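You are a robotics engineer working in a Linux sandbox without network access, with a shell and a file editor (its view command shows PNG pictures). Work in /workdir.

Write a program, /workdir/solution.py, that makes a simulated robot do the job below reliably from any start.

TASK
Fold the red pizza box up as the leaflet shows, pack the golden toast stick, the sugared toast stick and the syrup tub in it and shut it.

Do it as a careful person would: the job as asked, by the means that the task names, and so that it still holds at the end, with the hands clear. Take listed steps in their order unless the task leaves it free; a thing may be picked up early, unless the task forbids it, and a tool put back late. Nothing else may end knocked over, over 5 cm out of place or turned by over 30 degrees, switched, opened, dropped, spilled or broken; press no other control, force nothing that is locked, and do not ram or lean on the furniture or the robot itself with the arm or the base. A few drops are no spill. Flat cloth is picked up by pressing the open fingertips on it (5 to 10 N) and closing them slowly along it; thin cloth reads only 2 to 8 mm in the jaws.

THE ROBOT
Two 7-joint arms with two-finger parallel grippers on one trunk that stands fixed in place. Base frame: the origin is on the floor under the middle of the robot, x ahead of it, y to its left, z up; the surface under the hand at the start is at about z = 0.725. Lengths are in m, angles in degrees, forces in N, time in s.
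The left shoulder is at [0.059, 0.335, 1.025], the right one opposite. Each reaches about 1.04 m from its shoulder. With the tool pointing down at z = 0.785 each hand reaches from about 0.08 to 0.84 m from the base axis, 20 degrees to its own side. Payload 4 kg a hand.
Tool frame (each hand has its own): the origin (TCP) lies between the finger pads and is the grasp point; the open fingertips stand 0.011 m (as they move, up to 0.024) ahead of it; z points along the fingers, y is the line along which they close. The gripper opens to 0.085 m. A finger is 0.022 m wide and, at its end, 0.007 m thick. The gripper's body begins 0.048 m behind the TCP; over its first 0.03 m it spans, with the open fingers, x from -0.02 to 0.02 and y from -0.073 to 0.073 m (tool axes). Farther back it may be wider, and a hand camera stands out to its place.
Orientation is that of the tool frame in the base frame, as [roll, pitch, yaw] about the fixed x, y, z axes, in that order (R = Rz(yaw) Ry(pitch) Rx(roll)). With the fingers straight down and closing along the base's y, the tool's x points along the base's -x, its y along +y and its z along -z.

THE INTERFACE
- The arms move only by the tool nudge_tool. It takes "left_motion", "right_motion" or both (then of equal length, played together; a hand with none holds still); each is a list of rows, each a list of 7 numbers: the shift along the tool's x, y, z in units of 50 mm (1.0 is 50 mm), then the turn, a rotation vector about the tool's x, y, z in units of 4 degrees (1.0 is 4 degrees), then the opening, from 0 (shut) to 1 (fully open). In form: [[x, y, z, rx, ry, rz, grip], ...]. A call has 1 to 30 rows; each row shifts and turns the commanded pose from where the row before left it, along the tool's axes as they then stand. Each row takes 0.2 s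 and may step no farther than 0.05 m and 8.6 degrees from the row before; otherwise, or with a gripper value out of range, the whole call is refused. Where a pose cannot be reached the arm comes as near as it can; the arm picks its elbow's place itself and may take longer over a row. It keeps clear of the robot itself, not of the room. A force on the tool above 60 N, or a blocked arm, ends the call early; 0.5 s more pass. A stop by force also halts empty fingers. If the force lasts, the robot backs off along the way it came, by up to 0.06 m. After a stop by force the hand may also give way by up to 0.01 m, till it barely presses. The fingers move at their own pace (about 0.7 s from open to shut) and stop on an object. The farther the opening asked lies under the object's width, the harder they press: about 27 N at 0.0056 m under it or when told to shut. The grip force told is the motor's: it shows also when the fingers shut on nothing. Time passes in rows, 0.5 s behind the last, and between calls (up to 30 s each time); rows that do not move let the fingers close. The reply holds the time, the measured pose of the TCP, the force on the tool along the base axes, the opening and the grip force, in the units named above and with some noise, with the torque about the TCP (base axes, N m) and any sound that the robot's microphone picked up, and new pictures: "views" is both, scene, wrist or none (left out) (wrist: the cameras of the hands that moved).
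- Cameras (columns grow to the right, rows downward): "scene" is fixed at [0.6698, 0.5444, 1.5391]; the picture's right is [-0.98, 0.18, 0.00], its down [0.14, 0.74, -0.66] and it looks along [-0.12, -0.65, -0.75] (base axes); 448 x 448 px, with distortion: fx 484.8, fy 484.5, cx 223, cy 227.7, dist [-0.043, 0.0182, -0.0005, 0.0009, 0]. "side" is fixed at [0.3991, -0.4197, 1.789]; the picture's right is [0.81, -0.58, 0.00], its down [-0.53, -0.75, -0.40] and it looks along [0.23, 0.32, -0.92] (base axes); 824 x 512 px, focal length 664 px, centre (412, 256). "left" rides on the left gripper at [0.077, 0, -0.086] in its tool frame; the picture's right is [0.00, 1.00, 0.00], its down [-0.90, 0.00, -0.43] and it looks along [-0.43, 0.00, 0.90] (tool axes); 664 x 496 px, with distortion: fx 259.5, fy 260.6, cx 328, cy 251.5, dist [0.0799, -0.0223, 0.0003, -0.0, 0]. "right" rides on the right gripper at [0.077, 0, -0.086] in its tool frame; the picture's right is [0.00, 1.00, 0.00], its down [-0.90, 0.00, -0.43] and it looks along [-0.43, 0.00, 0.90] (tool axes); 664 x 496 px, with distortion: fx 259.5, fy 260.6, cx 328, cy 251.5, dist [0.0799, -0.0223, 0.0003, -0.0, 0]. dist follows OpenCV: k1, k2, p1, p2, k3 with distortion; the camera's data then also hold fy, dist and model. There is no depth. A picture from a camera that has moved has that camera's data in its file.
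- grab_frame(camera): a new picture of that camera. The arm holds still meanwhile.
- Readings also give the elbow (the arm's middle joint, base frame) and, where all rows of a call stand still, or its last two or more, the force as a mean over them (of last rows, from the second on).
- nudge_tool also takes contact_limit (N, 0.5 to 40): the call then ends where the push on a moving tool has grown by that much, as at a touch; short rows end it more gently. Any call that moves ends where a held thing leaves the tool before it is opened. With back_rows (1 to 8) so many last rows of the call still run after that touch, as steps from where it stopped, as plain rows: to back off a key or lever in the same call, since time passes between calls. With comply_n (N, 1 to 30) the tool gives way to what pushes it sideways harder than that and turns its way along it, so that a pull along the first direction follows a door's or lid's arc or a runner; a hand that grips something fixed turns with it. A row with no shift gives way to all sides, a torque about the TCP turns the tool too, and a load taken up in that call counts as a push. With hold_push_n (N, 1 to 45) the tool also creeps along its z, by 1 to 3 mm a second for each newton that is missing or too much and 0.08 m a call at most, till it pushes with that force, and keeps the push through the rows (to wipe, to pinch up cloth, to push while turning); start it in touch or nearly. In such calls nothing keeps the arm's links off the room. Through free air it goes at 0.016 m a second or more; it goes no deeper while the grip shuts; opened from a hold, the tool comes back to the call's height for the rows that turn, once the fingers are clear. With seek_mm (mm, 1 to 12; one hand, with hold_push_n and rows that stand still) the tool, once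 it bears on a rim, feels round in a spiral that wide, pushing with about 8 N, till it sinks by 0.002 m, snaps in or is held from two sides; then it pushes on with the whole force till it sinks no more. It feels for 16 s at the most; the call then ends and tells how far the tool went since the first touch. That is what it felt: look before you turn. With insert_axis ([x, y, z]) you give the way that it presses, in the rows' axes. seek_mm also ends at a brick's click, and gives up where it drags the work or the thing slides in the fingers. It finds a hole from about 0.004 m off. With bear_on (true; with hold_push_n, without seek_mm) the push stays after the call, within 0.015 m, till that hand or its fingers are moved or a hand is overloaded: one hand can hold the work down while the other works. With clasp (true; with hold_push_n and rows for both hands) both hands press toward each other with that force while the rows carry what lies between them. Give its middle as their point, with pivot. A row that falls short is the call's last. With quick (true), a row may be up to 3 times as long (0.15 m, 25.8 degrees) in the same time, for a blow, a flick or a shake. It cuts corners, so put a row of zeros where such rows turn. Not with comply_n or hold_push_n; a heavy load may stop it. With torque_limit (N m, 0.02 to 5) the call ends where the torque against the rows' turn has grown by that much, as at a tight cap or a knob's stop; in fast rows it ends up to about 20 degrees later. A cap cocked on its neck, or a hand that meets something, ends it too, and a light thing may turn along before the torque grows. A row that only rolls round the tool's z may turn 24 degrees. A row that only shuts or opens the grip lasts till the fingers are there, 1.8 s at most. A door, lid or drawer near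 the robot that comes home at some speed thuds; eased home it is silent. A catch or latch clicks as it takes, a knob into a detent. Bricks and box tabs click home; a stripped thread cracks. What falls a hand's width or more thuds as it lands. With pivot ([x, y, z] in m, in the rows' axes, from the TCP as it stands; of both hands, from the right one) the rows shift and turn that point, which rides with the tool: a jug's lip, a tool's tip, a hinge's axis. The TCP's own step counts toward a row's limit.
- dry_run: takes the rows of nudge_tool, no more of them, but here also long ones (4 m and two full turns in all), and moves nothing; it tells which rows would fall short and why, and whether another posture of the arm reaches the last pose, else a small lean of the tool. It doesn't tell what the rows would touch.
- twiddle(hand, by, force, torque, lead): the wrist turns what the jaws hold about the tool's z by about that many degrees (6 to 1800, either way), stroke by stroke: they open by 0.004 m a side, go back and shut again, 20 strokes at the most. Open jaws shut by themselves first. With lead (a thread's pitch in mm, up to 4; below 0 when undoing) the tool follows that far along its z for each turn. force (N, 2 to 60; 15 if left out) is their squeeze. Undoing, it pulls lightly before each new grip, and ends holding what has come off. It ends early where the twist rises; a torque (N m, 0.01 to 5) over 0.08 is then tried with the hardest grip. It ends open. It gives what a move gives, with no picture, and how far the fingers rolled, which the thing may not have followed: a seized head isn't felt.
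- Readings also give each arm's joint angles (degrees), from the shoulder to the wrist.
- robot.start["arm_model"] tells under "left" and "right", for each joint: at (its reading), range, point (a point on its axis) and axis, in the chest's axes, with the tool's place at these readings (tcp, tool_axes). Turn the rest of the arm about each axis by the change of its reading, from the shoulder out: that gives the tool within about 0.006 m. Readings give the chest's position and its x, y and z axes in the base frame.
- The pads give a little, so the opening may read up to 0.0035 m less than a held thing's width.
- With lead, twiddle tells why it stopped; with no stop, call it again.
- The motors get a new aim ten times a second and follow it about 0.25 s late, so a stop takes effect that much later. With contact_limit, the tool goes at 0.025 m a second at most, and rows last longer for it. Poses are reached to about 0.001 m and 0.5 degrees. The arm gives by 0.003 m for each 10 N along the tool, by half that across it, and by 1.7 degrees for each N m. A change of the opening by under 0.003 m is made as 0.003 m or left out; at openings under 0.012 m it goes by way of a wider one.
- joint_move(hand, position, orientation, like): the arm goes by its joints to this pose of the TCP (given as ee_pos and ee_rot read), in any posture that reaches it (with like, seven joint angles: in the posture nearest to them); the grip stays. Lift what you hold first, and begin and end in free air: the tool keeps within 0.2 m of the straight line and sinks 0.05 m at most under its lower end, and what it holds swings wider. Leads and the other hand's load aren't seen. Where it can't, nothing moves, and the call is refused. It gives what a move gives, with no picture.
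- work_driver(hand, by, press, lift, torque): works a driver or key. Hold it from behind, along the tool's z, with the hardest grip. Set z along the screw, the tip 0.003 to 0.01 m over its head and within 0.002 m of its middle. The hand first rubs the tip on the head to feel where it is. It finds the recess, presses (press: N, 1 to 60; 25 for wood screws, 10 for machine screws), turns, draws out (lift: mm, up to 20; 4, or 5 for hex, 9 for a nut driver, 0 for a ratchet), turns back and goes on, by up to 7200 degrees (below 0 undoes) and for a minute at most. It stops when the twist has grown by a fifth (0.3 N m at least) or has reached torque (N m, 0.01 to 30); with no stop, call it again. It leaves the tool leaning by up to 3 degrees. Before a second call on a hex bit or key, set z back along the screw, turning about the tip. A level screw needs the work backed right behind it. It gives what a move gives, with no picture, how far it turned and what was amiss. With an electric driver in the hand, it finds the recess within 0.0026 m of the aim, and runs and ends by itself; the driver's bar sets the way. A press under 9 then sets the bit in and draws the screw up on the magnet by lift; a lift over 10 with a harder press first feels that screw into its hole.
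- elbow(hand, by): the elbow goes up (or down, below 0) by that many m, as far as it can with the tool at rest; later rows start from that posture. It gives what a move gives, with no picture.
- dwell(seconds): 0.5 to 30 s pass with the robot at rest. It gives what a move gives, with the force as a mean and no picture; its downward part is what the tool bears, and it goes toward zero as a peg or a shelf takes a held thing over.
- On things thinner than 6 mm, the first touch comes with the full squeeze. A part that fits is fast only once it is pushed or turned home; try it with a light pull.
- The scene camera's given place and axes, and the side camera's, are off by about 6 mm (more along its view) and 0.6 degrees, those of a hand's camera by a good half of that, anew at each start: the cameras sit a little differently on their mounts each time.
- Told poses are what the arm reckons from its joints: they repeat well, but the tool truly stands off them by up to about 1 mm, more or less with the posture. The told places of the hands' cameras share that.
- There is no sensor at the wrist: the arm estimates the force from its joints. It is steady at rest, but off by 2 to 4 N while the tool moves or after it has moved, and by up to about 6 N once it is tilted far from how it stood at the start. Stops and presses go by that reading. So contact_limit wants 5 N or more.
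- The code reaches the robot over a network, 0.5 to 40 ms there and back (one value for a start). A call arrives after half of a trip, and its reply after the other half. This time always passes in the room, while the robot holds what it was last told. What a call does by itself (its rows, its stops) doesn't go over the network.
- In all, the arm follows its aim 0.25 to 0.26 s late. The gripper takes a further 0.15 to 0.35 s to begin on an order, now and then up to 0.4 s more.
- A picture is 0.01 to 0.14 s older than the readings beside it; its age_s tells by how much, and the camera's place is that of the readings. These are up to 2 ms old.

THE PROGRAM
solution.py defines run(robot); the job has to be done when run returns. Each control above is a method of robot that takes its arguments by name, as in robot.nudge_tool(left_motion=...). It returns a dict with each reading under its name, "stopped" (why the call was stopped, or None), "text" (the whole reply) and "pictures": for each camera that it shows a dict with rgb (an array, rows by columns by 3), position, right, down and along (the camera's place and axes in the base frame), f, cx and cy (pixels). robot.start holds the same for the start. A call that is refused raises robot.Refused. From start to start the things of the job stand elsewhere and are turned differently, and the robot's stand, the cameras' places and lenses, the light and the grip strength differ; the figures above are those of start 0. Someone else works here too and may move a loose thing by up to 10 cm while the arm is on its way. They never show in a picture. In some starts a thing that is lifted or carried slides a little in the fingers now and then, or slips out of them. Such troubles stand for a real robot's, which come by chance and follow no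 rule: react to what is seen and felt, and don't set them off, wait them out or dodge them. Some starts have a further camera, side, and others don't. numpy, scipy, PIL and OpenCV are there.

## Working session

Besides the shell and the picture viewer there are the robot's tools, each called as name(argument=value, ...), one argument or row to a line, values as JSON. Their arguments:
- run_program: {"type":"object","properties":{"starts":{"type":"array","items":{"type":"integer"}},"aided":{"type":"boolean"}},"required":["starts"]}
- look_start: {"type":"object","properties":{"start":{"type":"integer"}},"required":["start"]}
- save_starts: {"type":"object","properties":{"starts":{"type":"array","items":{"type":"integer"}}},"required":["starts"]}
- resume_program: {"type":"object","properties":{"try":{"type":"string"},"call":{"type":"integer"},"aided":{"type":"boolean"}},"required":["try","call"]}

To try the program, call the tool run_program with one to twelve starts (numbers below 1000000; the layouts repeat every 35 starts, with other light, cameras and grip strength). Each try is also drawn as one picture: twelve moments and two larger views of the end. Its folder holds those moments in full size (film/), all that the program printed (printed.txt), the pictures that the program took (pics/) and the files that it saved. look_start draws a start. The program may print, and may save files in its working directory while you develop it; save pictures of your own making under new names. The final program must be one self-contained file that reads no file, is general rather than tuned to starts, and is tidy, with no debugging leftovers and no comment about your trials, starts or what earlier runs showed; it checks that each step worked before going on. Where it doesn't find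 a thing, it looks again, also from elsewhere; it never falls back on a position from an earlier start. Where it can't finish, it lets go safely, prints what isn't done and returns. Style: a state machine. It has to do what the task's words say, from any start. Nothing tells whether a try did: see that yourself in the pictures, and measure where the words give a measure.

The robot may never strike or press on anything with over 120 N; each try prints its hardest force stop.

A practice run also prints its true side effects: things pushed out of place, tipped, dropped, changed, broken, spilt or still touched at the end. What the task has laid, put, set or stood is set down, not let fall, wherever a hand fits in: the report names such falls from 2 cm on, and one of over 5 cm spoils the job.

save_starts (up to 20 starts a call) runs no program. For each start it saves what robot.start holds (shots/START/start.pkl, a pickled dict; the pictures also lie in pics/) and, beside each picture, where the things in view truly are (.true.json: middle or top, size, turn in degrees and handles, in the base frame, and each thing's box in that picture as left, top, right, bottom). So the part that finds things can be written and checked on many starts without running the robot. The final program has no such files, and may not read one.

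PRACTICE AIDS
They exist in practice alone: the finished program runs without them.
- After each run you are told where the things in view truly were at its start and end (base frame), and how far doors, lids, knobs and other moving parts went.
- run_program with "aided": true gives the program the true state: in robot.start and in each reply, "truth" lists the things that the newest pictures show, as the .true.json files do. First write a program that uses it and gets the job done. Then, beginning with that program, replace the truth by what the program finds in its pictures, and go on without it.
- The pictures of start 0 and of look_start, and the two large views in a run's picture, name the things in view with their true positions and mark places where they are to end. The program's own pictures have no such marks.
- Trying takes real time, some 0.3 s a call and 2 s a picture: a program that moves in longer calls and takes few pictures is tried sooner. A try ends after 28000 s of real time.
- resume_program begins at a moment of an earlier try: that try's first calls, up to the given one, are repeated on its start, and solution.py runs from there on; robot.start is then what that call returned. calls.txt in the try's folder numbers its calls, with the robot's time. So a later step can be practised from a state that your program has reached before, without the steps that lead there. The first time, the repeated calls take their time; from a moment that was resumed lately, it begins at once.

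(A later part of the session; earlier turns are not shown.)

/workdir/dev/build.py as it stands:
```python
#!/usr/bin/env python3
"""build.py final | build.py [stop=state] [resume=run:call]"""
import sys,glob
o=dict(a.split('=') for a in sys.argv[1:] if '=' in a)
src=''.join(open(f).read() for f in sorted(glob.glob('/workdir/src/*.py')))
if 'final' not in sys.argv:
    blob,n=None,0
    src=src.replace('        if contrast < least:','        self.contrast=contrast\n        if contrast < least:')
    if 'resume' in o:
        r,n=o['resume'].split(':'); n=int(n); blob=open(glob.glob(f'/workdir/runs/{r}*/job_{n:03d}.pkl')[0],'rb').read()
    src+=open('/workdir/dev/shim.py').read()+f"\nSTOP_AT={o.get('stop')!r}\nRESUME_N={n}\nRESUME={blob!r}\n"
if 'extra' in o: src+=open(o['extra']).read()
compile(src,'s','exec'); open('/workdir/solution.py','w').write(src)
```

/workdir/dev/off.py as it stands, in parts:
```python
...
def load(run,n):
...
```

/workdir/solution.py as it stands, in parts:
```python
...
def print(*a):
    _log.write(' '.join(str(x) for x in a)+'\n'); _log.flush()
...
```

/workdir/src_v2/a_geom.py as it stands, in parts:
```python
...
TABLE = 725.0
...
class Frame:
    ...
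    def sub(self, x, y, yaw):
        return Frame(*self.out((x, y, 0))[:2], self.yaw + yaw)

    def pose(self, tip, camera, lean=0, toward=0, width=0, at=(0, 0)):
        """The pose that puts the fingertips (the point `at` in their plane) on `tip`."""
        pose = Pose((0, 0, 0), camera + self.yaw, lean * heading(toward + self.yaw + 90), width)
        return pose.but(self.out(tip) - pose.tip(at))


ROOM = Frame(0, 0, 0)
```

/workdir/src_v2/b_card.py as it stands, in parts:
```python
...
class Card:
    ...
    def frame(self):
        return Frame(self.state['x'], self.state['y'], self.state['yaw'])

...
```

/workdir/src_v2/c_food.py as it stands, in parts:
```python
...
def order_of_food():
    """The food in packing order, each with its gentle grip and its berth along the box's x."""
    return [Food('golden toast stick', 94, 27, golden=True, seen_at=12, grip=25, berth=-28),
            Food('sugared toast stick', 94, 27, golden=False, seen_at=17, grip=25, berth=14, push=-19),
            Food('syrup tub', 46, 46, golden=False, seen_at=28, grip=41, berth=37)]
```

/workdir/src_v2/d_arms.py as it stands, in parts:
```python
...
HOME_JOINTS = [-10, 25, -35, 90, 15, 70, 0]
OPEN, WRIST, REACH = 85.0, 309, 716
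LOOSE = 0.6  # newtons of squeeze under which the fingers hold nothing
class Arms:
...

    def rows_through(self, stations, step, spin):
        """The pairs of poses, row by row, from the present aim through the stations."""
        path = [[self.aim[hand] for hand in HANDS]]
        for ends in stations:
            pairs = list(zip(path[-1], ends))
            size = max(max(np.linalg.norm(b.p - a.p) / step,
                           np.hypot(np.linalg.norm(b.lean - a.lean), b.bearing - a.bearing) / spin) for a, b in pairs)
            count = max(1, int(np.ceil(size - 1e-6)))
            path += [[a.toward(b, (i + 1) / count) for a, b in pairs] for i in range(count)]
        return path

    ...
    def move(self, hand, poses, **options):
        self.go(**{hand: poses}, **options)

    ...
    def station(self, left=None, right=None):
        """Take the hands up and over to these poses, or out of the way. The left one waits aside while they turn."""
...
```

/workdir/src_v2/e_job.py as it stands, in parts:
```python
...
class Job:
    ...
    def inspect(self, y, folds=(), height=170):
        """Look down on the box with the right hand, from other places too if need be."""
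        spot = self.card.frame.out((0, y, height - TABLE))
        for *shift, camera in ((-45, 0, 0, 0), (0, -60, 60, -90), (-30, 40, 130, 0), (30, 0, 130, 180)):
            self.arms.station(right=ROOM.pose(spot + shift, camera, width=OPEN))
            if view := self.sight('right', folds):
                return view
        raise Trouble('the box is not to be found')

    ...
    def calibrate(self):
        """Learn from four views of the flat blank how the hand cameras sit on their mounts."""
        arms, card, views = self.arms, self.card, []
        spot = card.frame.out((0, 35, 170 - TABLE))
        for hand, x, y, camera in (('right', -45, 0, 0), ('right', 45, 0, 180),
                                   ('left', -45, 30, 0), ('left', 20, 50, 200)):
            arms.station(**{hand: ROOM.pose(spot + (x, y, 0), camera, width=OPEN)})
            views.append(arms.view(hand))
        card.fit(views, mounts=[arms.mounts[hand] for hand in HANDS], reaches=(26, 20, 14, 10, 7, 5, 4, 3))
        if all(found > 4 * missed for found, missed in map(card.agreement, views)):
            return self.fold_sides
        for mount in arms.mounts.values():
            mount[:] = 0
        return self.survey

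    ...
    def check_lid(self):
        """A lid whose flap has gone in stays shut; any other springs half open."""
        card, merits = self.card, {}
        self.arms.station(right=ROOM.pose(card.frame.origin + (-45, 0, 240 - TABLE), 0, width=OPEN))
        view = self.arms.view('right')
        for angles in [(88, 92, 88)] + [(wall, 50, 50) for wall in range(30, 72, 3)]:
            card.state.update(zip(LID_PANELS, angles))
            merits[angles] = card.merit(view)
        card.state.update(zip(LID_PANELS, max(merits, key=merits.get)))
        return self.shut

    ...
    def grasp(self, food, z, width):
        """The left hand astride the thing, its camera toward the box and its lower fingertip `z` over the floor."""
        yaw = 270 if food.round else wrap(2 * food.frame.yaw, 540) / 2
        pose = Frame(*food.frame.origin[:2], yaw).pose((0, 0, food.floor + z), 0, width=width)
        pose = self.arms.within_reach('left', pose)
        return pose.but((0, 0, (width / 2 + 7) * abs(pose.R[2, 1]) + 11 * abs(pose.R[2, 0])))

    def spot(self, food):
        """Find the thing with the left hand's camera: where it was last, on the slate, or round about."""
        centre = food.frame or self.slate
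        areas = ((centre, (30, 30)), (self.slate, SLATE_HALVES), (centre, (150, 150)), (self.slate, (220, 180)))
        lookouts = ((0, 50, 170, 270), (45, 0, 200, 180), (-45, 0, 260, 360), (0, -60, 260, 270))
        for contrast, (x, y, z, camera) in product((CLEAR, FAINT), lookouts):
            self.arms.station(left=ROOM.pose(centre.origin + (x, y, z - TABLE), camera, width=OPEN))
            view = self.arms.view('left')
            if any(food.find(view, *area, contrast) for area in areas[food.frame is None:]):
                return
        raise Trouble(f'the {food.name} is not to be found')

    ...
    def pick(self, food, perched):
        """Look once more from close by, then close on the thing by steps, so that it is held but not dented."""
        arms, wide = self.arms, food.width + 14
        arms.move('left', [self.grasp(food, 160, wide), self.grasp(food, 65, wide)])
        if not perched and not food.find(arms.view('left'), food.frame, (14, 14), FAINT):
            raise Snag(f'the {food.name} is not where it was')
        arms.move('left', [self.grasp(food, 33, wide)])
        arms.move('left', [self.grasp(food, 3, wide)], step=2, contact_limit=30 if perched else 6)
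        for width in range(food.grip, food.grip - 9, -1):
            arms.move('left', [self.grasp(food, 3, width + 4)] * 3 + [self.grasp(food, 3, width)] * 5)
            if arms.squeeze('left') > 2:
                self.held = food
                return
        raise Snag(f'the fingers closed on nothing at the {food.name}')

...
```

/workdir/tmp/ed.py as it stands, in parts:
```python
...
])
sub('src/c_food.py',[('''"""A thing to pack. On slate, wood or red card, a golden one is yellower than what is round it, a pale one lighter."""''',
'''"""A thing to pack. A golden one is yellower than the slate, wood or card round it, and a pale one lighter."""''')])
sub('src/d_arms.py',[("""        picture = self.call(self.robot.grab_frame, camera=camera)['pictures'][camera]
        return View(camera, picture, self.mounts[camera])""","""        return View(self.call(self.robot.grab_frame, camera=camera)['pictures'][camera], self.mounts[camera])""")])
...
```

```bash
cd /workdir && grep -n "grip=" runs/050_start7/solution.py runs/056_start14/solution.py | cut -c1-200; grep -n -A8 "for width in" runs/050_start7/solution.py | cut -c1-200; cat > dev/x_grip.py <<'E'
def run(robot):
    def rd(r): return '%.1f/%.1f'%(r['left_gripper_width']*1000,r['left_finger_force'])
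    def close(w,via):
        r=robot.nudge_tool(left_motion=[[0,0,0,0,0,0,via/85]]*3+[[0,0,0,0,0,0,w/85]]*5)
        return rd(r)+('!' if r['stopped'] else '')
    for w in (28,27.4,27,26.6,26.3,26,25.7,25.4):
        builtins.print(w,' '.join(close(w,w+v) for v in (4,4,4,4,5,5,5,5,8,8,8,8)))
E
python3 dev/build.py extra=dev/x_grip.py; grep -n "pick<pack" runs/082_start127/log.txt | head -3 | cut -c1-100
```

```text
runs/050_start7/solution.py:500:    return [Food('golden toast stick', 94, 27, golden=True, seen_at=12, grip=24, berth=-28),
runs/050_start7/solution.py:501:            Food('sugared toast stick', 94, 27, golden=False, seen_at=17, grip=24, berth=14, push=-19),
runs/050_start7/solution.py:502:            Food('syrup tub', 46, 46, golden=False, seen_at=28, grip=41, berth=37)]
runs/056_start14/solution.py:500:    return [Food('golden toast stick', 94, 27, golden=True, seen_at=12, grip=25, berth=-28),
runs/056_start14/solution.py:501:            Food('sugared toast stick', 94, 27, golden=False, seen_at=17, grip=25, berth=14, push=-19),
runs/056_start14/solution.py:502:            Food('syrup tub', 46, 46, golden=False, seen_at=28, grip=41, berth=37)]
1143:        for width in (food.grip, food.grip - 3.5, food.grip - 7):
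1144-            arms.move('left', [self.grasp(food, 3, width)] * 5)
1145-            if arms.squeeze('left') > 2.5:
1146-                self.held = food
1147-                return
1148-        raise Snag(f'the fingers closed on nothing at the {food.name}')
1149-
1150-    def carry(self, poses, **options):
1151-        """Move what the left hand holds; if it slips, note where to look for it."""
246: [307] 603s pick<pack l [  39 -190   74] e[ 1 -0  1] F[-0  2  1] w42/0 || 516 -131 178 FW=89 WT=
248: [310] 604s pick<pack l [  38 -190   42] e[ 1 -0  1] F[0 2 1] w42/0 || 516 -131 178 FW=89 WT=89 
249: [311] 608s pick<pack l [  39 -190   12] e[ 1 -0  1] F[-1  3 -1] w42/0 || 516 -131 178 FW=89 WT=
```

resume_program(
  try="082_start134",
  call=333,
  aided=true,
)

```text
start 134: the program ran to its end; ended at 882 s after 96 calls; force stops 0; side effects: none; picture: runs/085_start134/film.png
truly, at the start (base frame, m): red pizza box middle [0.573, -0.261, 0.726], turned 118.0 degrees; golden toast stick middle [0.65, 0.071, 0.743], turned 70.0 degrees; red pizza box inside top [0.571, -0.262, 0.728], turned 118.0 degrees; sugared toast stick middle [0.596, 0.096, 0.743], turned 61.0 degrees; syrup tub middle [0.536, 0.123, 0.747], turned 66.0 degrees; purple straw middle [0.57, 0.25, 0.8], turned 0.0 degrees; yellow straw middle [0.62, 0.25, 0.8], turned 0.0 degrees; green straw middle [0.67, 0.25, 0.8], turned 0.0 degrees; red pizza box back wall middle [0.478, -0.311, 0.726], turned to -0.0 degrees (shut 90.0, open 0.0); red pizza box right back ear middle [0.431, -0.221, 0.726], turned to 0.0 degrees (shut 90.0, open 0.0); straw holder middle [0.62, 0.25, 0.741], turned 0.0 degrees; red pizza box right side middle [0.525, -0.171, 0.726], turned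 to -0.0 degrees (shut 90.0, open 0.0); purple straw cap middle [0.555, 0.32, 0.735], turned -90.0 degrees; serving slate middle [0.591, 0.098, 0.729], turned 66.0 degrees; red pizza box lid middle [0.388, -0.359, 0.726], turned to 0.0 degrees (shut 90.0, open 0.0); red pizza box right lid wing middle [0.342, -0.28, 0.726], turned to 0.0 degrees (shut 90.0, open 0.0)
truly, at the end (base frame, m): red pizza box middle [0.514, -0.081, 0.726], turned 178.0 degrees; golden toast stick middle [0.65, 0.071, 0.743], turned 70.0 degrees; red pizza box inside top [0.514, -0.082, 0.728], turned 178.0 degrees; sugared toast stick middle [0.596, 0.096, 0.743], turned 61.0 degrees; syrup tub middle [0.536, 0.123, 0.747], turned 66.0 degrees; serving slate middle [0.591, 0.098, 0.729], turned 66.0 degrees; red pizza box left front ear middle [0.564, -0.004, 0.752], turned to 89.6 degrees (shut 90.0, open 0.0); red pizza box front wall middle [0.517, 0.001, 0.752], turned to 89.4 degrees (shut 90.0, open 0.0); red pizza box wall top middle [0.517, -0.002, 0.778], turned to 87.3 degrees (shut 90.0, open 0.0); red pizza box inner wall middle [0.517, -0.006, 0.753], turned to 91.9 degrees (shut 90.0, open 0.0); red pizza box left side middle [0.591, -0.084, 0.752], turned to 89.9 degrees (shut 90.0, open 0.0); straw holder middle [0.62, 0.25, 0.741], turned 0.0 degrees; green straw middle [0.67, 0.25, 0.8], turned 0.0 degrees; yellow straw middle [0.62, 0.25, 0.8], turned 0.0 degrees; purple straw middle [0.57, 0.25, 0.8], turned 0.0 degrees; red pizza box lid flap middle [0.506, -0.317, 0.878], turned to 54.2 degrees (shut 90.0, open 0.0)
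truly, parts that move: red pizza box back wall turns from 90 (shut) to 0 (open) degrees: -0 at the start, -0 to -0 on the way, -0 at the end; red pizza box right back ear turns from 90 (shut) to 0 (open) degrees: 0 at the start, 0 to 0 on the way, 0 at the end; red pizza box right side turns from 90 (shut) to 0 (open) degrees: -0 at the start, -0 to -0 on the way, -0 at the end; red pizza box lid turns from 90 (shut) to 0 (open) degrees: 0 at the start, 0 to 0 on the way, 0 at the end; red pizza box right lid wing turns from 90 (shut) to 0 (open) degrees: 0 at the start, 0 to 0 on the way, 0 at the end; red pizza box left front ear turns from 90 (shut) to 0 (open) degrees: 89.6 at the start, 89.6 to 89.6 on the way, 89.6 at the end; red pizza box front wall turns from 90 (shut) to 0 (open) degrees: 89.4 at the start, 89.4 to 89.4 on the way, 89.4 at the end; red pizza box wall top turns from 90 (shut) to 0 (open) degrees: 87.3 at the start, 87.3 to 87.3 on the way, 87.3 at the end
28 28.0/0.0 28.0/0.1 28.0/0.0 28.0/0.1 28.0/0.1 28.0/0.1 28.0/0.1 28.0/0.1 28.0/0.1 28.0/0.1 28.0/0.0 28.0/0.0
27.4 27.2/0.0 27.2/0.0 27.2/0.1 27.2/0.0 27.2/0.0 27.2/0.1 27.2/0.0 27.2/0.0 27.2/0.0 27.2/0.1 27.2/0.1 27.2/0.1
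27 27.2/0.1 27.2/0.1 27.2/0.0 27.2/0.1 27.2/0.1 27.2/0.1 27.2/0.2 27.2/0.1 27.2/0.1 27.2/0.0 27.2/0.0 27.2/0.0
26.6 27.2/0.1 27.2/0.0 26.9/0.8 26.9/0.8 26.9/0.5 26.9/0.0 26.9/0.2 26.9/0.0 26.9/0.1 27.2/0.2 27.2/0.0 27.2/0.0
26.3 26.4/1.4 26.9/0.9 26.9/0.8 26.4/1.6 26.9/0.9 26.9/1.0 26.4/2.5 26.9/1.1 26.9/1.2 26.4/1.9 26.9/1.1 26.9/0.9
26 26.4/1.9 26.9/1.4 26.4/2.4 26.9/1.3 26.4/2.1 26.9/1.6 26.4/2.3 26.9/1.5 26.4/2.3 26.9/1.2 26.4/2.5 26.9/0.6
25.7 26.4/2.2 26.4/3.4 26.4/1.2 26.4/2.5 28.0/1.4! 25.6/0.1 25.6/0.1 25.6/0.1 25.6/0.1 25.6/0.0 25.6/0.1 25.6/0.0
25.4 25.6/0.0 25.6/0.0 25.6/0.1 25.6/0.0 25.6/0.0 25.6/0.0 25.6/0.0 25.6/0.0 25.6/0.0 25.6/0.0 25.6/0.1 25.6/0.1
```

```bash
cd /workdir && cat > dev/x_grip.py <<'E'
def run(robot):
    def rd(r): return '%.1f/%.1f'%(r['left_gripper_width']*1000,r['left_finger_force'])
    def close(w,via):
        r=robot.nudge_tool(left_motion=[[0,0,0,0,0,0,via/85]]*3+[[0,0,0,0,0,0,w/85]]*5)
        return rd(r)+('!' if r['stopped'] else '')
    for w in (26.3,24,26.3,24.4,26.3,23.5,26.3,24.8,26.3):
        builtins.print(w,' '.join(close(w,v) for v in ((30,30,30,30,32,32,32,41,41,41) if w<26 else (30.3,)*5)))
E
python3 dev/build.py extra=dev/x_grip.py
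```

```text
(no output)
```

resume_program(
  try="082_start134",
  call=333,
  aided=false,
)

```text
start 134: the program ran to its end; ended at 803 s after 65 calls; force stops 0; side effects: none; picture: runs/086_start134/film.png
truly, at the start (base frame, m): red pizza box middle [0.573, -0.261, 0.726], turned 118.0 degrees; golden toast stick middle [0.65, 0.071, 0.743], turned 70.0 degrees; red pizza box inside top [0.571, -0.262, 0.728], turned 118.0 degrees; sugared toast stick middle [0.596, 0.096, 0.743], turned 61.0 degrees; syrup tub middle [0.536, 0.123, 0.747], turned 66.0 degrees; purple straw middle [0.57, 0.25, 0.8], turned 0.0 degrees; yellow straw middle [0.62, 0.25, 0.8], turned 0.0 degrees; green straw middle [0.67, 0.25, 0.8], turned 0.0 degrees; red pizza box back wall middle [0.478, -0.311, 0.726], turned to -0.0 degrees (shut 90.0, open 0.0); red pizza box right back ear middle [0.431, -0.221, 0.726], turned to 0.0 degrees (shut 90.0, open 0.0); straw holder middle [0.62, 0.25, 0.741], turned 0.0 degrees; red pizza box right side middle [0.525, -0.171, 0.726], turned to -0.0 degrees (shut 90.0, open 0.0); purple straw cap middle [0.555, 0.32, 0.735], turned -90.0 degrees; serving slate middle [0.591, 0.098, 0.729], turned 66.0 degrees; red pizza box lid middle [0.388, -0.359, 0.726], turned to 0.0 degrees (shut 90.0, open 0.0); red pizza box right lid wing middle [0.342, -0.28, 0.726], turned to 0.0 degrees (shut 90.0, open 0.0)
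truly, at the end (base frame, m): red pizza box middle [0.514, -0.081, 0.726], turned 178.0 degrees; golden toast stick middle [0.649, 0.071, 0.743], turned 70.0 degrees; red pizza box inside top [0.514, -0.082, 0.728], turned 178.0 degrees; sugared toast stick middle [0.596, 0.096, 0.743], turned 61.0 degrees; syrup tub middle [0.536, 0.123, 0.747], turned 66.0 degrees; serving slate middle [0.591, 0.098, 0.729], turned 66.0 degrees; red pizza box left front ear middle [0.564, -0.004, 0.752], turned to 89.6 degrees (shut 90.0, open 0.0); red pizza box front wall middle [0.517, 0.001, 0.752], turned to 89.4 degrees (shut 90.0, open 0.0); red pizza box wall top middle [0.517, -0.002, 0.778], turned to 87.3 degrees (shut 90.0, open 0.0); red pizza box inner wall middle [0.517, -0.006, 0.753], turned to 91.9 degrees (shut 90.0, open 0.0); red pizza box left side middle [0.591, -0.084, 0.752], turned to 89.9 degrees (shut 90.0, open 0.0); straw holder middle [0.62, 0.25, 0.741], turned 0.0 degrees; green straw middle [0.67, 0.25, 0.8], turned 0.0 degrees; yellow straw middle [0.62, 0.25, 0.8], turned 0.0 degrees; purple straw middle [0.57, 0.25, 0.8], turned 0.0 degrees; red pizza box lid flap middle [0.506, -0.317, 0.878], turned to 54.2 degrees (shut 90.0, open 0.0)
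truly, parts that move: red pizza box back wall turns from 90 (shut) to 0 (open) degrees: -0 at the start, -0 to -0 on the way, -0 at the end; red pizza box right back ear turns from 90 (shut) to 0 (open) degrees: 0 at the start, 0 to 0 on the way, 0 at the end; red pizza box right side turns from 90 (shut) to 0 (open) degrees: -0 at the start, -0 to -0 on the way, -0 at the end; red pizza box lid turns from 90 (shut) to 0 (open) degrees: 0 at the start, 0 to 0 on the way, 0 at the end; red pizza box right lid wing turns from 90 (shut) to 0 (open) degrees: 0 at the start, 0 to 0 on the way, 0 at the end; red pizza box left front ear turns from 90 (shut) to 0 (open) degrees: 89.6 at the start, 89.6 to 89.6 on the way, 89.6 at the end; red pizza box front wall turns from 90 (shut) to 0 (open) degrees: 89.4 at the start, 89.4 to 89.4 on the way, 89.4 at the end; red pizza box wall top turns from 90 (shut) to 0 (open) degrees: 87.3 at the start, 87.3 to 87.3 on the way, 87.3 at the end
26.3 26.9/1.5 26.9/0.6 26.9/0.3 26.4/1.6 26.9/0.7
24 25.9/7.1 25.6/7.9 25.6/8.8 25.6/6.6 25.6/8.0 25.6/9.5 25.6/8.6 25.6/7.9 25.6/8.3 25.6/8.3
26.3 26.9/1.2 26.9/1.1 26.9/0.5 26.4/1.4 26.9/1.1
24.4 25.6/7.9 25.9/5.2 28.0/0.1! 24.8/0.2 24.8/0.1 24.8/0.0 24.8/0.1 24.8/0.0 24.8/0.1 24.8/0.1
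26.3 26.9/0.1 26.9/0.0 26.9/0.1 26.9/0.0 26.9/0.0
23.5 24.0/1.0 24.0/2.9 24.0/1.2 24.0/1.8 24.0/0.5 24.0/2.1 24.0/1.0 24.0/2.7 24.0/1.0 24.0/2.5
26.3 26.9/0.1 26.9/0.0 26.9/0.1 26.9/0.1 26.4/0.0
24.8 24.3/0.1 24.3/0.0 24.3/0.1 24.3/0.0 24.3/0.0 24.3/0.0 24.3/0.1 24.3/0.0 24.3/0.1 24.3/0.1
26.3 26.9/0.1 26.4/0.0 26.4/0.1 26.4/0.0 26.4/0.0
```

```bash
cd /workdir && cat > dev/x_grip.py <<'E'
def run(robot):
    def rd(r): return '%.1f/%.1f'%(r['left_gripper_width']*1000,r['left_finger_force'])
    def close(w,via):
        r=robot.nudge_tool(left_motion=[[0,0,0,0,0,0,via/85]]*3+[[0,0,0,0,0,0,w/85]]*5)
        return rd(r)+('!' if r['stopped'] else '')
    for w in (26.1,23.5,26.1,23,26.1,22.5,26.1,22,26.1,21,26.1):
        builtins.print(w,' '.join(close(w,v) for v in ((30,30,30,30,32,32,32,41,41,41) if w<26 else (30.3,)*8)))
E
python3 dev/build.py extra=dev/x_grip.py; for d in runs/0[5-8]*; do [ -f $d/log.txt ] && echo -n "${d:5}:$(grep -o ' l [^|]* w0/[0-9]*' $d/log.txt | sed 's/.*w0.//' | sort -n | awk '{a[NR]=$1}END{print a[int(NR/2)]}'):$(grep 'pick<pack' $d/log.txt | grep -o 'w4[456]/[12][0-9]' | tail -1) "; done
```

```text
050_start2:26: 050_start22:32:w45/17 050_start31:29:w45/18 050_start6:34:w45/16 050_start7:24:w45/17 050_start8:27:w46/19 051_start2:: 052_start7:: 054_start7::w45/18 055_start7:: 056_start10:: 056_start11:28: 056_start12:17: 056_start13:17: 056_start14:34:w44/21 056_start15:26:w45/19 056_start16:20:w46/17 056_start17:32:w45/17 057_start12:17: 058_start12:: 059_start12:: 060_start12:: 061_start10:28:w45/18 061_start11:26:w45/20 061_start13:18:w45/20 061_start18:14:w46/18 061_start19:23:w46/17 061_start21:22:w45/16 062_start27:30:w45/17 062_start29:24:w46/19 062_start30:19:w45/18 062_start32:29:w45/18 062_start33:32:w45/17 062_start34:30: 063_start29:26: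 064_start29:26: 065_start33:31:w45/18 065_start34:30:w45/18 065_start36:15:w45/17 065_start38:20:w45/18 065_start39:20:w45/16 065_start40:33:w45/19 066_start41:34:w45/21 066_start42:18:w45/18 066_start43:20:w46/16 066_start44:13:w45/20 066_start45:17:w45/20 066_start46:23:w45/18 066_start47:22:w45/18 066_start48:22:w45/17 069_start108:25: 078_start108:24:w45/18 078_start222:18:w45/20 078_start228:19:w46/18 078_start237:25:w45/18 078_start267:23:w45/17 078_start291:20:w45/18 079_start108::w45/18 082_start127:27:w45/18 082_start134:28:w46/22 083_start134:: 084_start134:: 085_start134:: 086_start134:: 
```

resume_program(
  try="082_start134",
  call=333,
  aided=false,
)

```text
start 134: the program ran to its end; ended at 890 s after 98 calls; force stops 0; side effects: none; picture: runs/087_start134/film.png
truly, at the start (base frame, m): red pizza box middle [0.573, -0.261, 0.726], turned 118.0 degrees; golden toast stick middle [0.65, 0.071, 0.743], turned 70.0 degrees; red pizza box inside top [0.571, -0.262, 0.728], turned 118.0 degrees; sugared toast stick middle [0.596, 0.096, 0.743], turned 61.0 degrees; syrup tub middle [0.536, 0.123, 0.747], turned 66.0 degrees; purple straw middle [0.57, 0.25, 0.8], turned 0.0 degrees; yellow straw middle [0.62, 0.25, 0.8], turned 0.0 degrees; green straw middle [0.67, 0.25, 0.8], turned 0.0 degrees; red pizza box back wall middle [0.478, -0.311, 0.726], turned to -0.0 degrees (shut 90.0, open 0.0); red pizza box right back ear middle [0.431, -0.221, 0.726], turned to 0.0 degrees (shut 90.0, open 0.0); straw holder middle [0.62, 0.25, 0.741], turned 0.0 degrees; red pizza box right side middle [0.525, -0.171, 0.726], turned to -0.0 degrees (shut 90.0, open 0.0); purple straw cap middle [0.555, 0.32, 0.735], turned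 -90.0 degrees; serving slate middle [0.591, 0.098, 0.729], turned 66.0 degrees; red pizza box lid middle [0.388, -0.359, 0.726], turned to 0.0 degrees (shut 90.0, open 0.0); red pizza box right lid wing middle [0.342, -0.28, 0.726], turned to 0.0 degrees (shut 90.0, open 0.0)
truly, at the end (base frame, m): red pizza box middle [0.514, -0.081, 0.726], turned 178.0 degrees; golden toast stick middle [0.651, 0.073, 0.743], turned 70.0 degrees; red pizza box inside top [0.514, -0.082, 0.728], turned 178.0 degrees; sugared toast stick middle [0.596, 0.096, 0.743], turned 61.0 degrees; syrup tub middle [0.536, 0.123, 0.747], turned 66.0 degrees; serving slate middle [0.591, 0.098, 0.729], turned 66.0 degrees; red pizza box left front ear middle [0.564, -0.004, 0.752], turned to 89.6 degrees (shut 90.0, open 0.0); red pizza box front wall middle [0.517, 0.001, 0.752], turned to 89.4 degrees (shut 90.0, open 0.0); red pizza box wall top middle [0.517, -0.002, 0.778], turned to 87.3 degrees (shut 90.0, open 0.0); red pizza box inner wall middle [0.517, -0.006, 0.753], turned to 91.9 degrees (shut 90.0, open 0.0); red pizza box left side middle [0.591, -0.084, 0.752], turned to 89.9 degrees (shut 90.0, open 0.0); straw holder middle [0.62, 0.25, 0.741], turned 0.0 degrees; green straw middle [0.67, 0.25, 0.8], turned 0.0 degrees; yellow straw middle [0.62, 0.25, 0.8], turned 0.0 degrees; purple straw middle [0.57, 0.25, 0.8], turned 0.0 degrees; red pizza box lid flap middle [0.506, -0.317, 0.878], turned to 54.2 degrees (shut 90.0, open 0.0)
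truly, parts that move: red pizza box back wall turns from 90 (shut) to 0 (open) degrees: -0 at the start, -0 to -0 on the way, -0 at the end; red pizza box right back ear turns from 90 (shut) to 0 (open) degrees: 0 at the start, 0 to 0 on the way, 0 at the end; red pizza box right side turns from 90 (shut) to 0 (open) degrees: -0 at the start, -0 to -0 on the way, -0 at the end; red pizza box lid turns from 90 (shut) to 0 (open) degrees: 0 at the start, 0 to 0 on the way, 0 at the end; red pizza box right lid wing turns from 90 (shut) to 0 (open) degrees: 0 at the start, 0 to 0 on the way, 0 at the end; red pizza box left front ear turns from 90 (shut) to 0 (open) degrees: 89.6 at the start, 89.6 to 89.6 on the way, 89.6 at the end; red pizza box front wall turns from 90 (shut) to 0 (open) degrees: 89.4 at the start, 89.4 to 89.4 on the way, 89.4 at the end; red pizza box wall top turns from 90 (shut) to 0 (open) degrees: 87.3 at the start, 87.3 to 87.3 on the way, 87.3 at the end
26.1 26.9/1.5 26.9/0.6 26.4/1.9 26.9/0.9 26.9/0.6 26.4/2.3 26.9/0.5 26.9/1.4
23.5 25.6/8.0 25.6/9.9 25.6/11.6 25.6/11.7 25.6/10.7 25.6/8.4 25.6/7.9 25.6/10.6 25.6/10.7 25.6/12.2
26.1 26.4/2.4 26.9/1.0 26.9/0.7 26.4/2.0 26.9/1.5 26.4/2.2 26.9/1.0 26.9/1.5
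23 25.6/10.2 25.6/10.3 25.6/10.3 25.6/10.5 25.6/10.9 25.6/10.4 25.6/10.8 25.6/10.8 25.6/10.4 25.6/10.6
26.1 26.4/1.7 26.9/1.1 26.4/2.2 26.9/1.2 26.9/1.2 26.4/1.6 26.9/0.8 26.4/2.4
22.5 25.3/13.5 25.6/12.4 25.6/12.7 25.6/12.3 25.3/14.1 25.6/12.7 25.6/12.7 25.6/12.9 25.3/15.8 25.6/12.6
26.1 26.4/1.7 26.9/0.8 26.9/0.8 26.4/1.8 26.9/1.1 26.4/2.6 26.9/1.1 26.9/1.2
22 25.3/17.8 25.3/17.3 25.3/16.3 25.3/15.6 25.3/15.9 25.3/15.4 25.3/15.8 25.3/16.1 25.3/15.9 25.3/15.8
26.1 26.9/1.5 26.9/0.6 26.4/1.6 26.4/1.3 26.9/0.6 26.4/1.9 26.4/1.0 26.9/1.1
21 24.8/21.1 24.8/18.1 24.8/19.4 24.8/18.0 24.8/19.0 24.8/17.9 24.3/16.1 24.3/17.3 24.3/18.0 24.3/17.3
26.1 26.4/0.1 26.4/0.0 26.4/0.0 26.4/0.0 26.4/0.0 26.4/0.0 26.4/0.1 26.4/0.1
```

```bash
cd /workdir && python3 - <<'E'
import glob
for d in sorted(glob.glob('runs/08[01]_start*')):
    L=[l.split() for l in open(d+'/calls.txt')]
    t=[float(l[1]) for l in L]
    if '133' in d: continue
    out=[]
    for i in range(1,len(L)-5):
        if abs(t[i]-t[i-1]-3.55)<0.25 and L[i-2][3]=='grab_frame' and abs(t[i-1]-t[i-2]-0.8)<0.25 and i>280:
            j=i+1; s=[]
            while L[j][3]!='grab_frame': s.append('%.1f'%(t[j]-t[j-1])); j+=1
            out.append(f'[{i+1}] '+' '.join(s))
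    print(d[5:],' '.join(out))
E
sed -n 338,375p runs/081_start134/calls.txt | tr '\n' ';'; ls runs/081_start134/pics | grep png | tail -22 | tr '\n' ' '
```

```text
080_start112 [332] 2.1 1.1 2.7 0.7 [352] 2.1 1.1 2.7 0.7 [373] 2.3 1.1 4.8 0.7
080_start113 [311] 2.2 1.1 3.1 0.8 [331] 2.3 1.1 3.0 0.7 [352] 2.4 1.1 4.7 0.7
080_start114 [310] 2.2 1.1 3.1 0.8 [330] 2.2 1.1 3.1 0.7
080_start115 [311] 3.0 0.9 2.3 1.1 2.6 0.7 [333] 2.7 1.1 3.1 1.5 [354] 2.1 1.2 4.7 0.8
080_start116 [311] 2.1 1.1 2.9 0.8 [331] 2.1 1.1 2.6 0.7 [352] 2.2 1.1 4.7 0.8
080_start117 [314] 2.2 1.1 2.8 0.7 [334] 2.1 1.1 3.6 1.5 [355] 2.2 1.2 4.7 0.7
080_start118 [311] 2.1 1.1 2.5 0.7 [331] 2.1 1.1 2.9 0.7 [352] 2.5 1.1 4.7 0.7
080_start119 [314] 2.1 1.1 3.3 0.7 [334] 2.1 1.1 2.9 0.7 [355] 2.1 1.1 4.9 0.7
080_start120 [316] 2.1 1.1 2.9 0.7 [336] 3.0 1.1 2.5 0.7 [357] 2.3 1.1 4.7 0.7
080_start121 [310] 2.7 0.9 2.4 0.8 2.5 1.2 2.5 0.7 [334] 2.3 1.3 2.3 0.8 [355] 2.3 1.2 4.7 0.7
080_start122 [310] 2.1 1.2 4.4 1.5 [330] 2.3 1.1 3.3 0.7 [351] 2.3 1.1 4.9 0.7
080_start123 [311] 2.1 1.1 2.3 0.7 [331] 2.1 1.1 2.5 0.7 [352] 2.1 1.3 4.9 0.7
081_start124 [311] 2.1 1.1 2.9 0.7 [350] 2.1 1.2 2.9 0.7 [371] 2.3 1.1 4.8 0.7
081_start125 [315] 2.2 1.1 2.1 0.7 [356] 2.1 1.1 4.8 0.7
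081_start126 [312] 2.3 1.1 2.3 0.8 [332] 2.1 1.2 2.8 0.8 [353] 2.1 1.1 4.7 0.7
081_start127 [315] 2.3 0.8 2.3 2.5 0.7 2.8 1.2 3.6 0.7 [340] 2.2 1.9 4.5 1.4 [361] 2.5 1.1 4.7 0.8
081_start128 [308] 2.6 1.1 3.1 0.7 [328] 2.6 1.1 3.1 0.7 [349] 2.1 1.1 4.7 0.8
081_start129 [308] 2.1 1.2 2.5 0.8 [328] 2.1 1.1 2.3 0.7 [349] 2.3 1.1 4.7 0.7
081_start130 [331] 3.1 1.1 3.7 0.7 [371] 2.3 1.1 4.7 0.7
081_start131 [313] 2.1 1.2 2.1 0.8 [343] 2.1 1.1 2.6 0.7 [364] 2.1 1.1 4.8 0.7
081_start132 [310] 2.1 1.1 3.7 1.4 [330] 2.0 1.2 2.7 0.7 [351] 2.5 1.1 4.7 0.7
081_start134 [311] 2.1 1.1 2.1 0.7 [352] 2.3 0.7 2.2 2.1 2.6 0.7 2.1 2.3 1.1 2.7 0.7 [380] 2.3 1.1 4.7 0.7
081_start143 [324] 2.1 2.6 1.3 3.3 0.7 [345] 2.8 0.8 1.1 3.1 0.7 [367] 2.2 1.1 4.7 0.7
338 632.7 s nudge_tool;339 635.4 s nudge_tool;340 636.1 s nudge_tool;341 636.1 s grab_frame;342 637.7 s nudge_tool;343 638.4 s nudge_tool;344 638.4 s grab_frame;345 640.4 s nudge_tool;346 641.8 s nudge_tool;347 641.8 s grab_frame;348 643.4 s nudge_tool;349 644.1 s nudge_tool;350 644.1 s grab_frame;351 645.0 s nudge_tool;352 648.5 s nudge_tool;353 650.8 s nudge_tool;354 651.5 s nudge_tool;355 653.7 s nudge_tool;356 655.8 s nudge_tool;357 658.4 s nudge_tool;358 659.1 s nudge_tool;359 661.2 s nudge_tool;360 663.5 s nudge_tool;361 664.6 s nudge_tool;362 667.3 s nudge_tool;363 668.0 s nudge_tool;364 668.0 s grab_frame;365 670.5 s nudge_tool;366 671.8 s nudge_tool;367 674.5 s nudge_tool;368 675.4 s nudge_tool;369 677.2 s nudge_tool;370 677.9 s nudge_tool;371 677.9 s grab_frame;372 679.1 s nudge_tool;373 681.2 s nudge_tool;374 681.9 s nudge_tool;375 681.9 s grab_frame;328_right.png 333_right.png 345_right.png 350_left.png 353_left.png 360_left.png 366_left.png 370_left.png 373_left.png 386_left.png 389_left.png 392_left.png 395_left.png 410_left.png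 417_left.png 421_left.png 424_left.png 432_left.png 438_left.png 442_right.png 458_right.png 462_right.png 
```

```bash
cd /workdir && python3 - <<'E'
from PIL import Image
ims=[Image.open(f'runs/081_start134/pics/{n}_left.png').convert('RGB') for n in (370,373,386,389,392,395)]
W=Image.new('RGB',(664*3,496*2))
for i,im in enumerate(ims): W.paste(im,(664*(i%3),496*(i//3)))
W.resize((1500,747)).save('tmp/a.jpg',quality=88)
E
sed -n 322,338p runs/081_start134/calls.txt | tr '\n' ';'
```

```text
322 608.8 s grab_frame;323 610.0 s nudge_tool;324 612.1 s nudge_tool;325 612.8 s nudge_tool;326 612.8 s grab_frame;327 614.8 s nudge_tool;328 615.5 s nudge_tool;329 615.5 s grab_frame;330 616.4 s nudge_tool;331 618.9 s nudge_tool;332 620.4 s nudge_tool;333 621.7 s nudge_tool;334 623.5 s nudge_tool;335 624.6 s nudge_tool;336 629.5 s joint_move;337 631.8 s joint_move;338 632.7 s nudge_tool;
```

View /workdir/tmp/a.jpg

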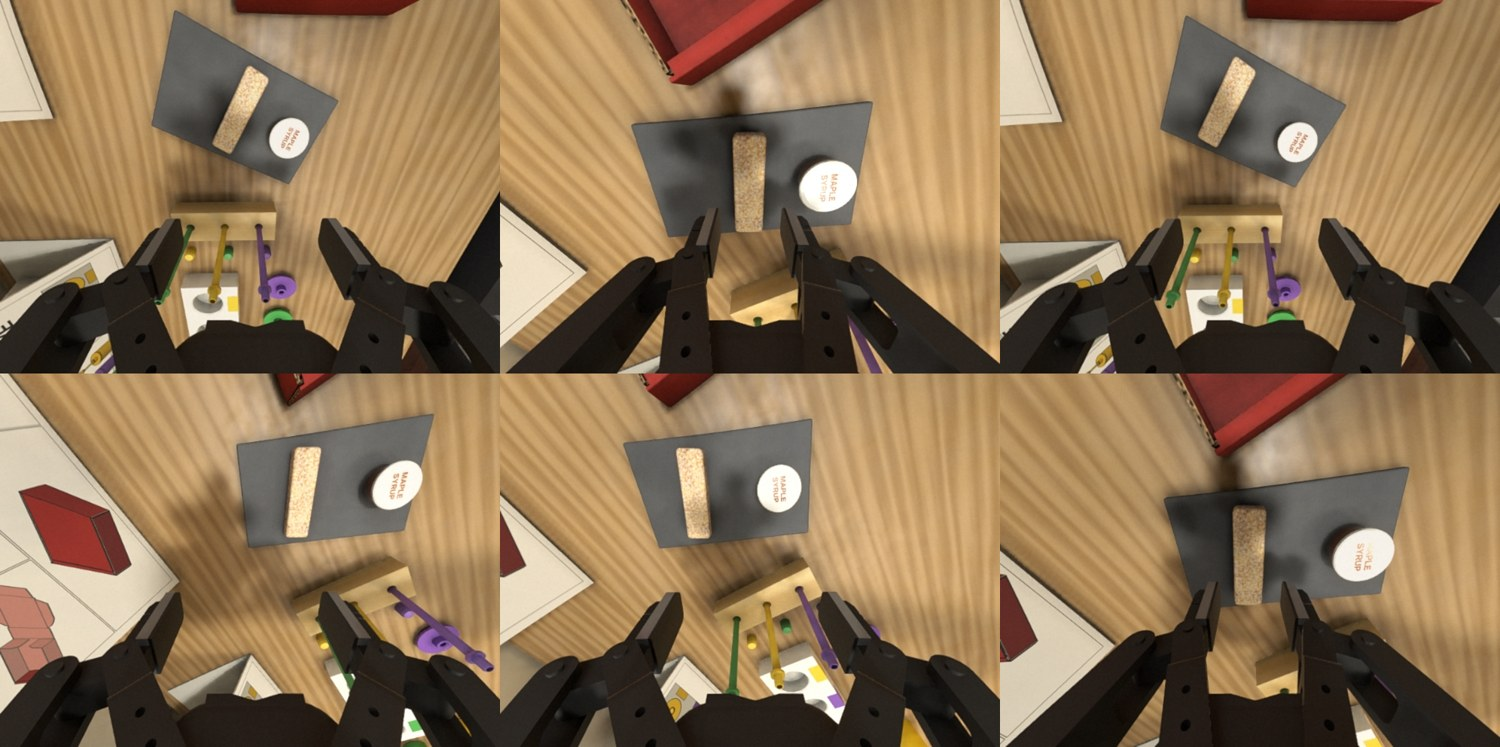

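```bash
cd /workdir && sed -n 1,45p runs/081_start133/calls.txt | tr '\n' ';'; echo; python3 - <<'E'
import json,glob,numpy as np,os
seen={}
for s in range(200,300):
    for f in glob.glob(f'/workdir/shots/{s}/pics/*.true.json'):
        T=json.load(open(f)); T=T if isinstance(T,list) else T.get('things',T)
        d={t['name']:t for t in T}
        if 'red pizza box' in d and 'serving slate' in d: seen[s%35]=d
rows=[]
for k,d in sorted(seen.items()):
    b=d['red pizza box']; c=np.array(b['centre'][:2])*1000; a=np.radians(b['yaw'])
    spot=c+35*np.array([-np.sin(a),np.cos(a)])
    rows.append((round(np.linalg.norm(spot+(20,50)-(59,335))),k,c.round(),b['yaw'],round(np.linalg.norm(spot+(45,0)-(59,-335))),np.round(np.array(d['serving slate']['centre'][:2])*1000),d['serving slate']['yaw']))
for r in sorted(rows,key=lambda r:r[0]): print(*r)
E
```

```text
1 1.3 s nudge_tool;2 1.3 s grab_frame;3 2.1 s nudge_tool;4 2.1 s grab_frame;5 2.9 s nudge_tool;6 2.9 s grab_frame;7 3.9 s nudge_tool;8 11.4 s joint_move;9 19.7 s joint_move;10 21.2 s nudge_tool;11 23.5 s nudge_tool;12 24.2 s nudge_tool;13 24.3 s grab_frame;14 25.2 s nudge_tool;15 31.2 s nudge_tool;16 31.9 s nudge_tool;17 32.0 s grab_frame;18 32.9 s nudge_tool;19 39.5 s nudge_tool;20 40.5 s nudge_tool;21 41.2 s nudge_tool;22 41.3 s grab_frame;23 42.2 s nudge_tool;24 48.8 s nudge_tool;25 49.8 s nudge_tool;26 51.7 s nudge_tool;27 53.0 s nudge_tool;28 54.8 s nudge_tool;29 55.8 s nudge_tool;30 60.7 s joint_move;31 63.0 s joint_move;32 64.0 s nudge_tool;33 66.3 s nudge_tool;34 67.0 s nudge_tool;35 67.1 s grab_frame;36 68.0 s nudge_tool;37 74.0 s nudge_tool;38 74.7 s nudge_tool;39 74.8 s grab_frame;40 75.7 s nudge_tool;41 82.2 s nudge_tool;42 83.3 s nudge_tool;43 84.1 s nudge_tool;44 84.1 s grab_frame;45 85.1 s nudge_tool;
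509 1 [494. -13.] 50.0 569 [594. 231.] -94.0
527 34 [505. -13.] 99.0 555 [620. 242.] -72.0
543 3 [534. -13.] 68.0 592 [639. 207.] 103.0
586 21 [499. -97.] 119.0 505 [454. 166.] 77.0
621 27 [ 562. -105.] 77.0 566 [598. 187.] 105.0
653 6 [ 552. -168.] 74.0 534 [669.  62.] -64.0
653 24 [ 560. -150.] 91.0 543 [495. 139.] -73.0
663 4 [ 510. -131.] -143.0 546 [595. 161.] -104.0
668 16 [ 574. -139.] 116.0 559 [561. 148.] 88.0
686 17 [ 614. -132.] 98.0 599 [605. 111.] 141.0
689 7 [ 570. -150.] 143.0 558 [611. 184.] -79.0
689 30 [ 544. -132.] -145.0 577 [600. 185.] 137.0
690 33 [ 561. -149.] 157.0 555 [530. 118.] 107.0
695 11 [ 562. -142.] 174.0 567 [593. 141.] 81.0
705 26 [ 563. -149.] -177.0 571 [594. 120.] -88.0
707 18 [ 514. -193.] -152.0 528 [604. 108.] -88.0
736 23 [ 622. -107.] -143.0 660 [613. 203.] 73.0
747 13 [665. -90.] 177.0 682 [623. 219.] -72.0
748 2 [ 666. -122.] 147.0 659 [634. 128.] -72.0
749 15 [ 663. -115.] 159.0 663 [568. 130.] 107.0
749 20 [ 580. -239.] 128.0 544 [626.  39.] -101.0
755 29 [ 573. -261.] 118.0 531 [591.  98.] 65.0
762 12 [ 618. -196.] 155.0 599 [571. 145.] -122.0
772 8 [ 648. -164.] 168.0 641 [663. 121.] 93.0
784 22 [ 661. -177.] 158.0 646 [448. 111.] 36.0
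793 10 [ 588. -243.] -162.0 588 [544. 119.] 96.0
797 14 [ 634. -205.] -172.0 632 [667. 120.] 100.0
818 0 [ 640. -221.] -154.0 647 [597. 134.] -34.0
916 28 [ 700. -317.] 175.0 683 [588. 100.] -3.0
```

```bash
cd /workdir && python3 - <<'E'
import sys; sys.path.insert(0,'dev'); from sub import sub
sub('src/c_food.py',[("seen_at=12, grip=25","seen_at=12, grip=23"),("seen_at=17, grip=25","seen_at=17, grip=23"),
('''    """The food in packing order, each with its gentle grip and its berth along the box's x."""''',
'''    """The food in packing order, each with its grip and its berth along the box's x.

    Jaws that stall with next to no force drive on hard, so each grip lies well under the thing's width,
    though not so far as to dent it.
    """''')])
sub('src/d_arms.py',[('''    def rows_through(self''','''    def lookout(self, hand, place, camera):
        """The open hand over this place, or as near to it as the arm reaches with ease."""
        way = (place - self.shoulder[hand]) * (1, 1, 0)
        return ROOM.pose(place - way * max(0, 1 - EASY_REACH / np.linalg.norm(way)), camera, width=OPEN)

    def rows_through(self'''),("OPEN, WRIST, REACH = 85.0, 309, 716","OPEN, WRIST, REACH, EASY_REACH = 85.0, 309, 716, 790")])
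sub('src/e_job.py',[
("arms.station(**{hand: ROOM.pose(spot + (x, y, 0), camera, width=OPEN)})","arms.station(**{hand: arms.lookout(hand, spot + (x, y, 0), camera)})"),
("self.arms.station(right=ROOM.pose(spot + shift, camera, width=OPEN))","self.arms.station(right=self.arms.lookout('right', spot + shift, camera))"),
("self.arms.station(left=ROOM.pose(centre.origin + (x, y, z - TABLE), camera, width=OPEN))","self.arms.station(left=self.arms.lookout('left', centre.origin + (x, y, z - TABLE), camera))"),
("self.arms.station(right=ROOM.pose(card.frame.origin + (-45, 0, 240 - TABLE), 0, width=OPEN))","self.arms.station(right=self.arms.lookout('right', card.frame.origin + (-45, 0, 240 - TABLE), 0))"),
('''step=2, contact_limit=30 if perched else 6)
        for width in range(food.grip, food.grip - 9, -1):
            arms.move('left', [self.grasp(food, 3, width + 4)] * 3 + [self.grasp(food, 3, width)] * 5)
''','''step=1.2, contact_limit=30 if perched else 6)
        for width in food.grip - np.array([0, 0, 3, 3, 6, 6]):
            arms.move('left', [self.grasp(food, 3, width)] * 6)
'''),
("then close on the thing by steps, so that it is held but not dented.","go down softly and close on the thing till the fingers hold it."),
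])
E
python3 dev/build.py && awk 'length>120' src/*.py
```

```text
(no output)
```

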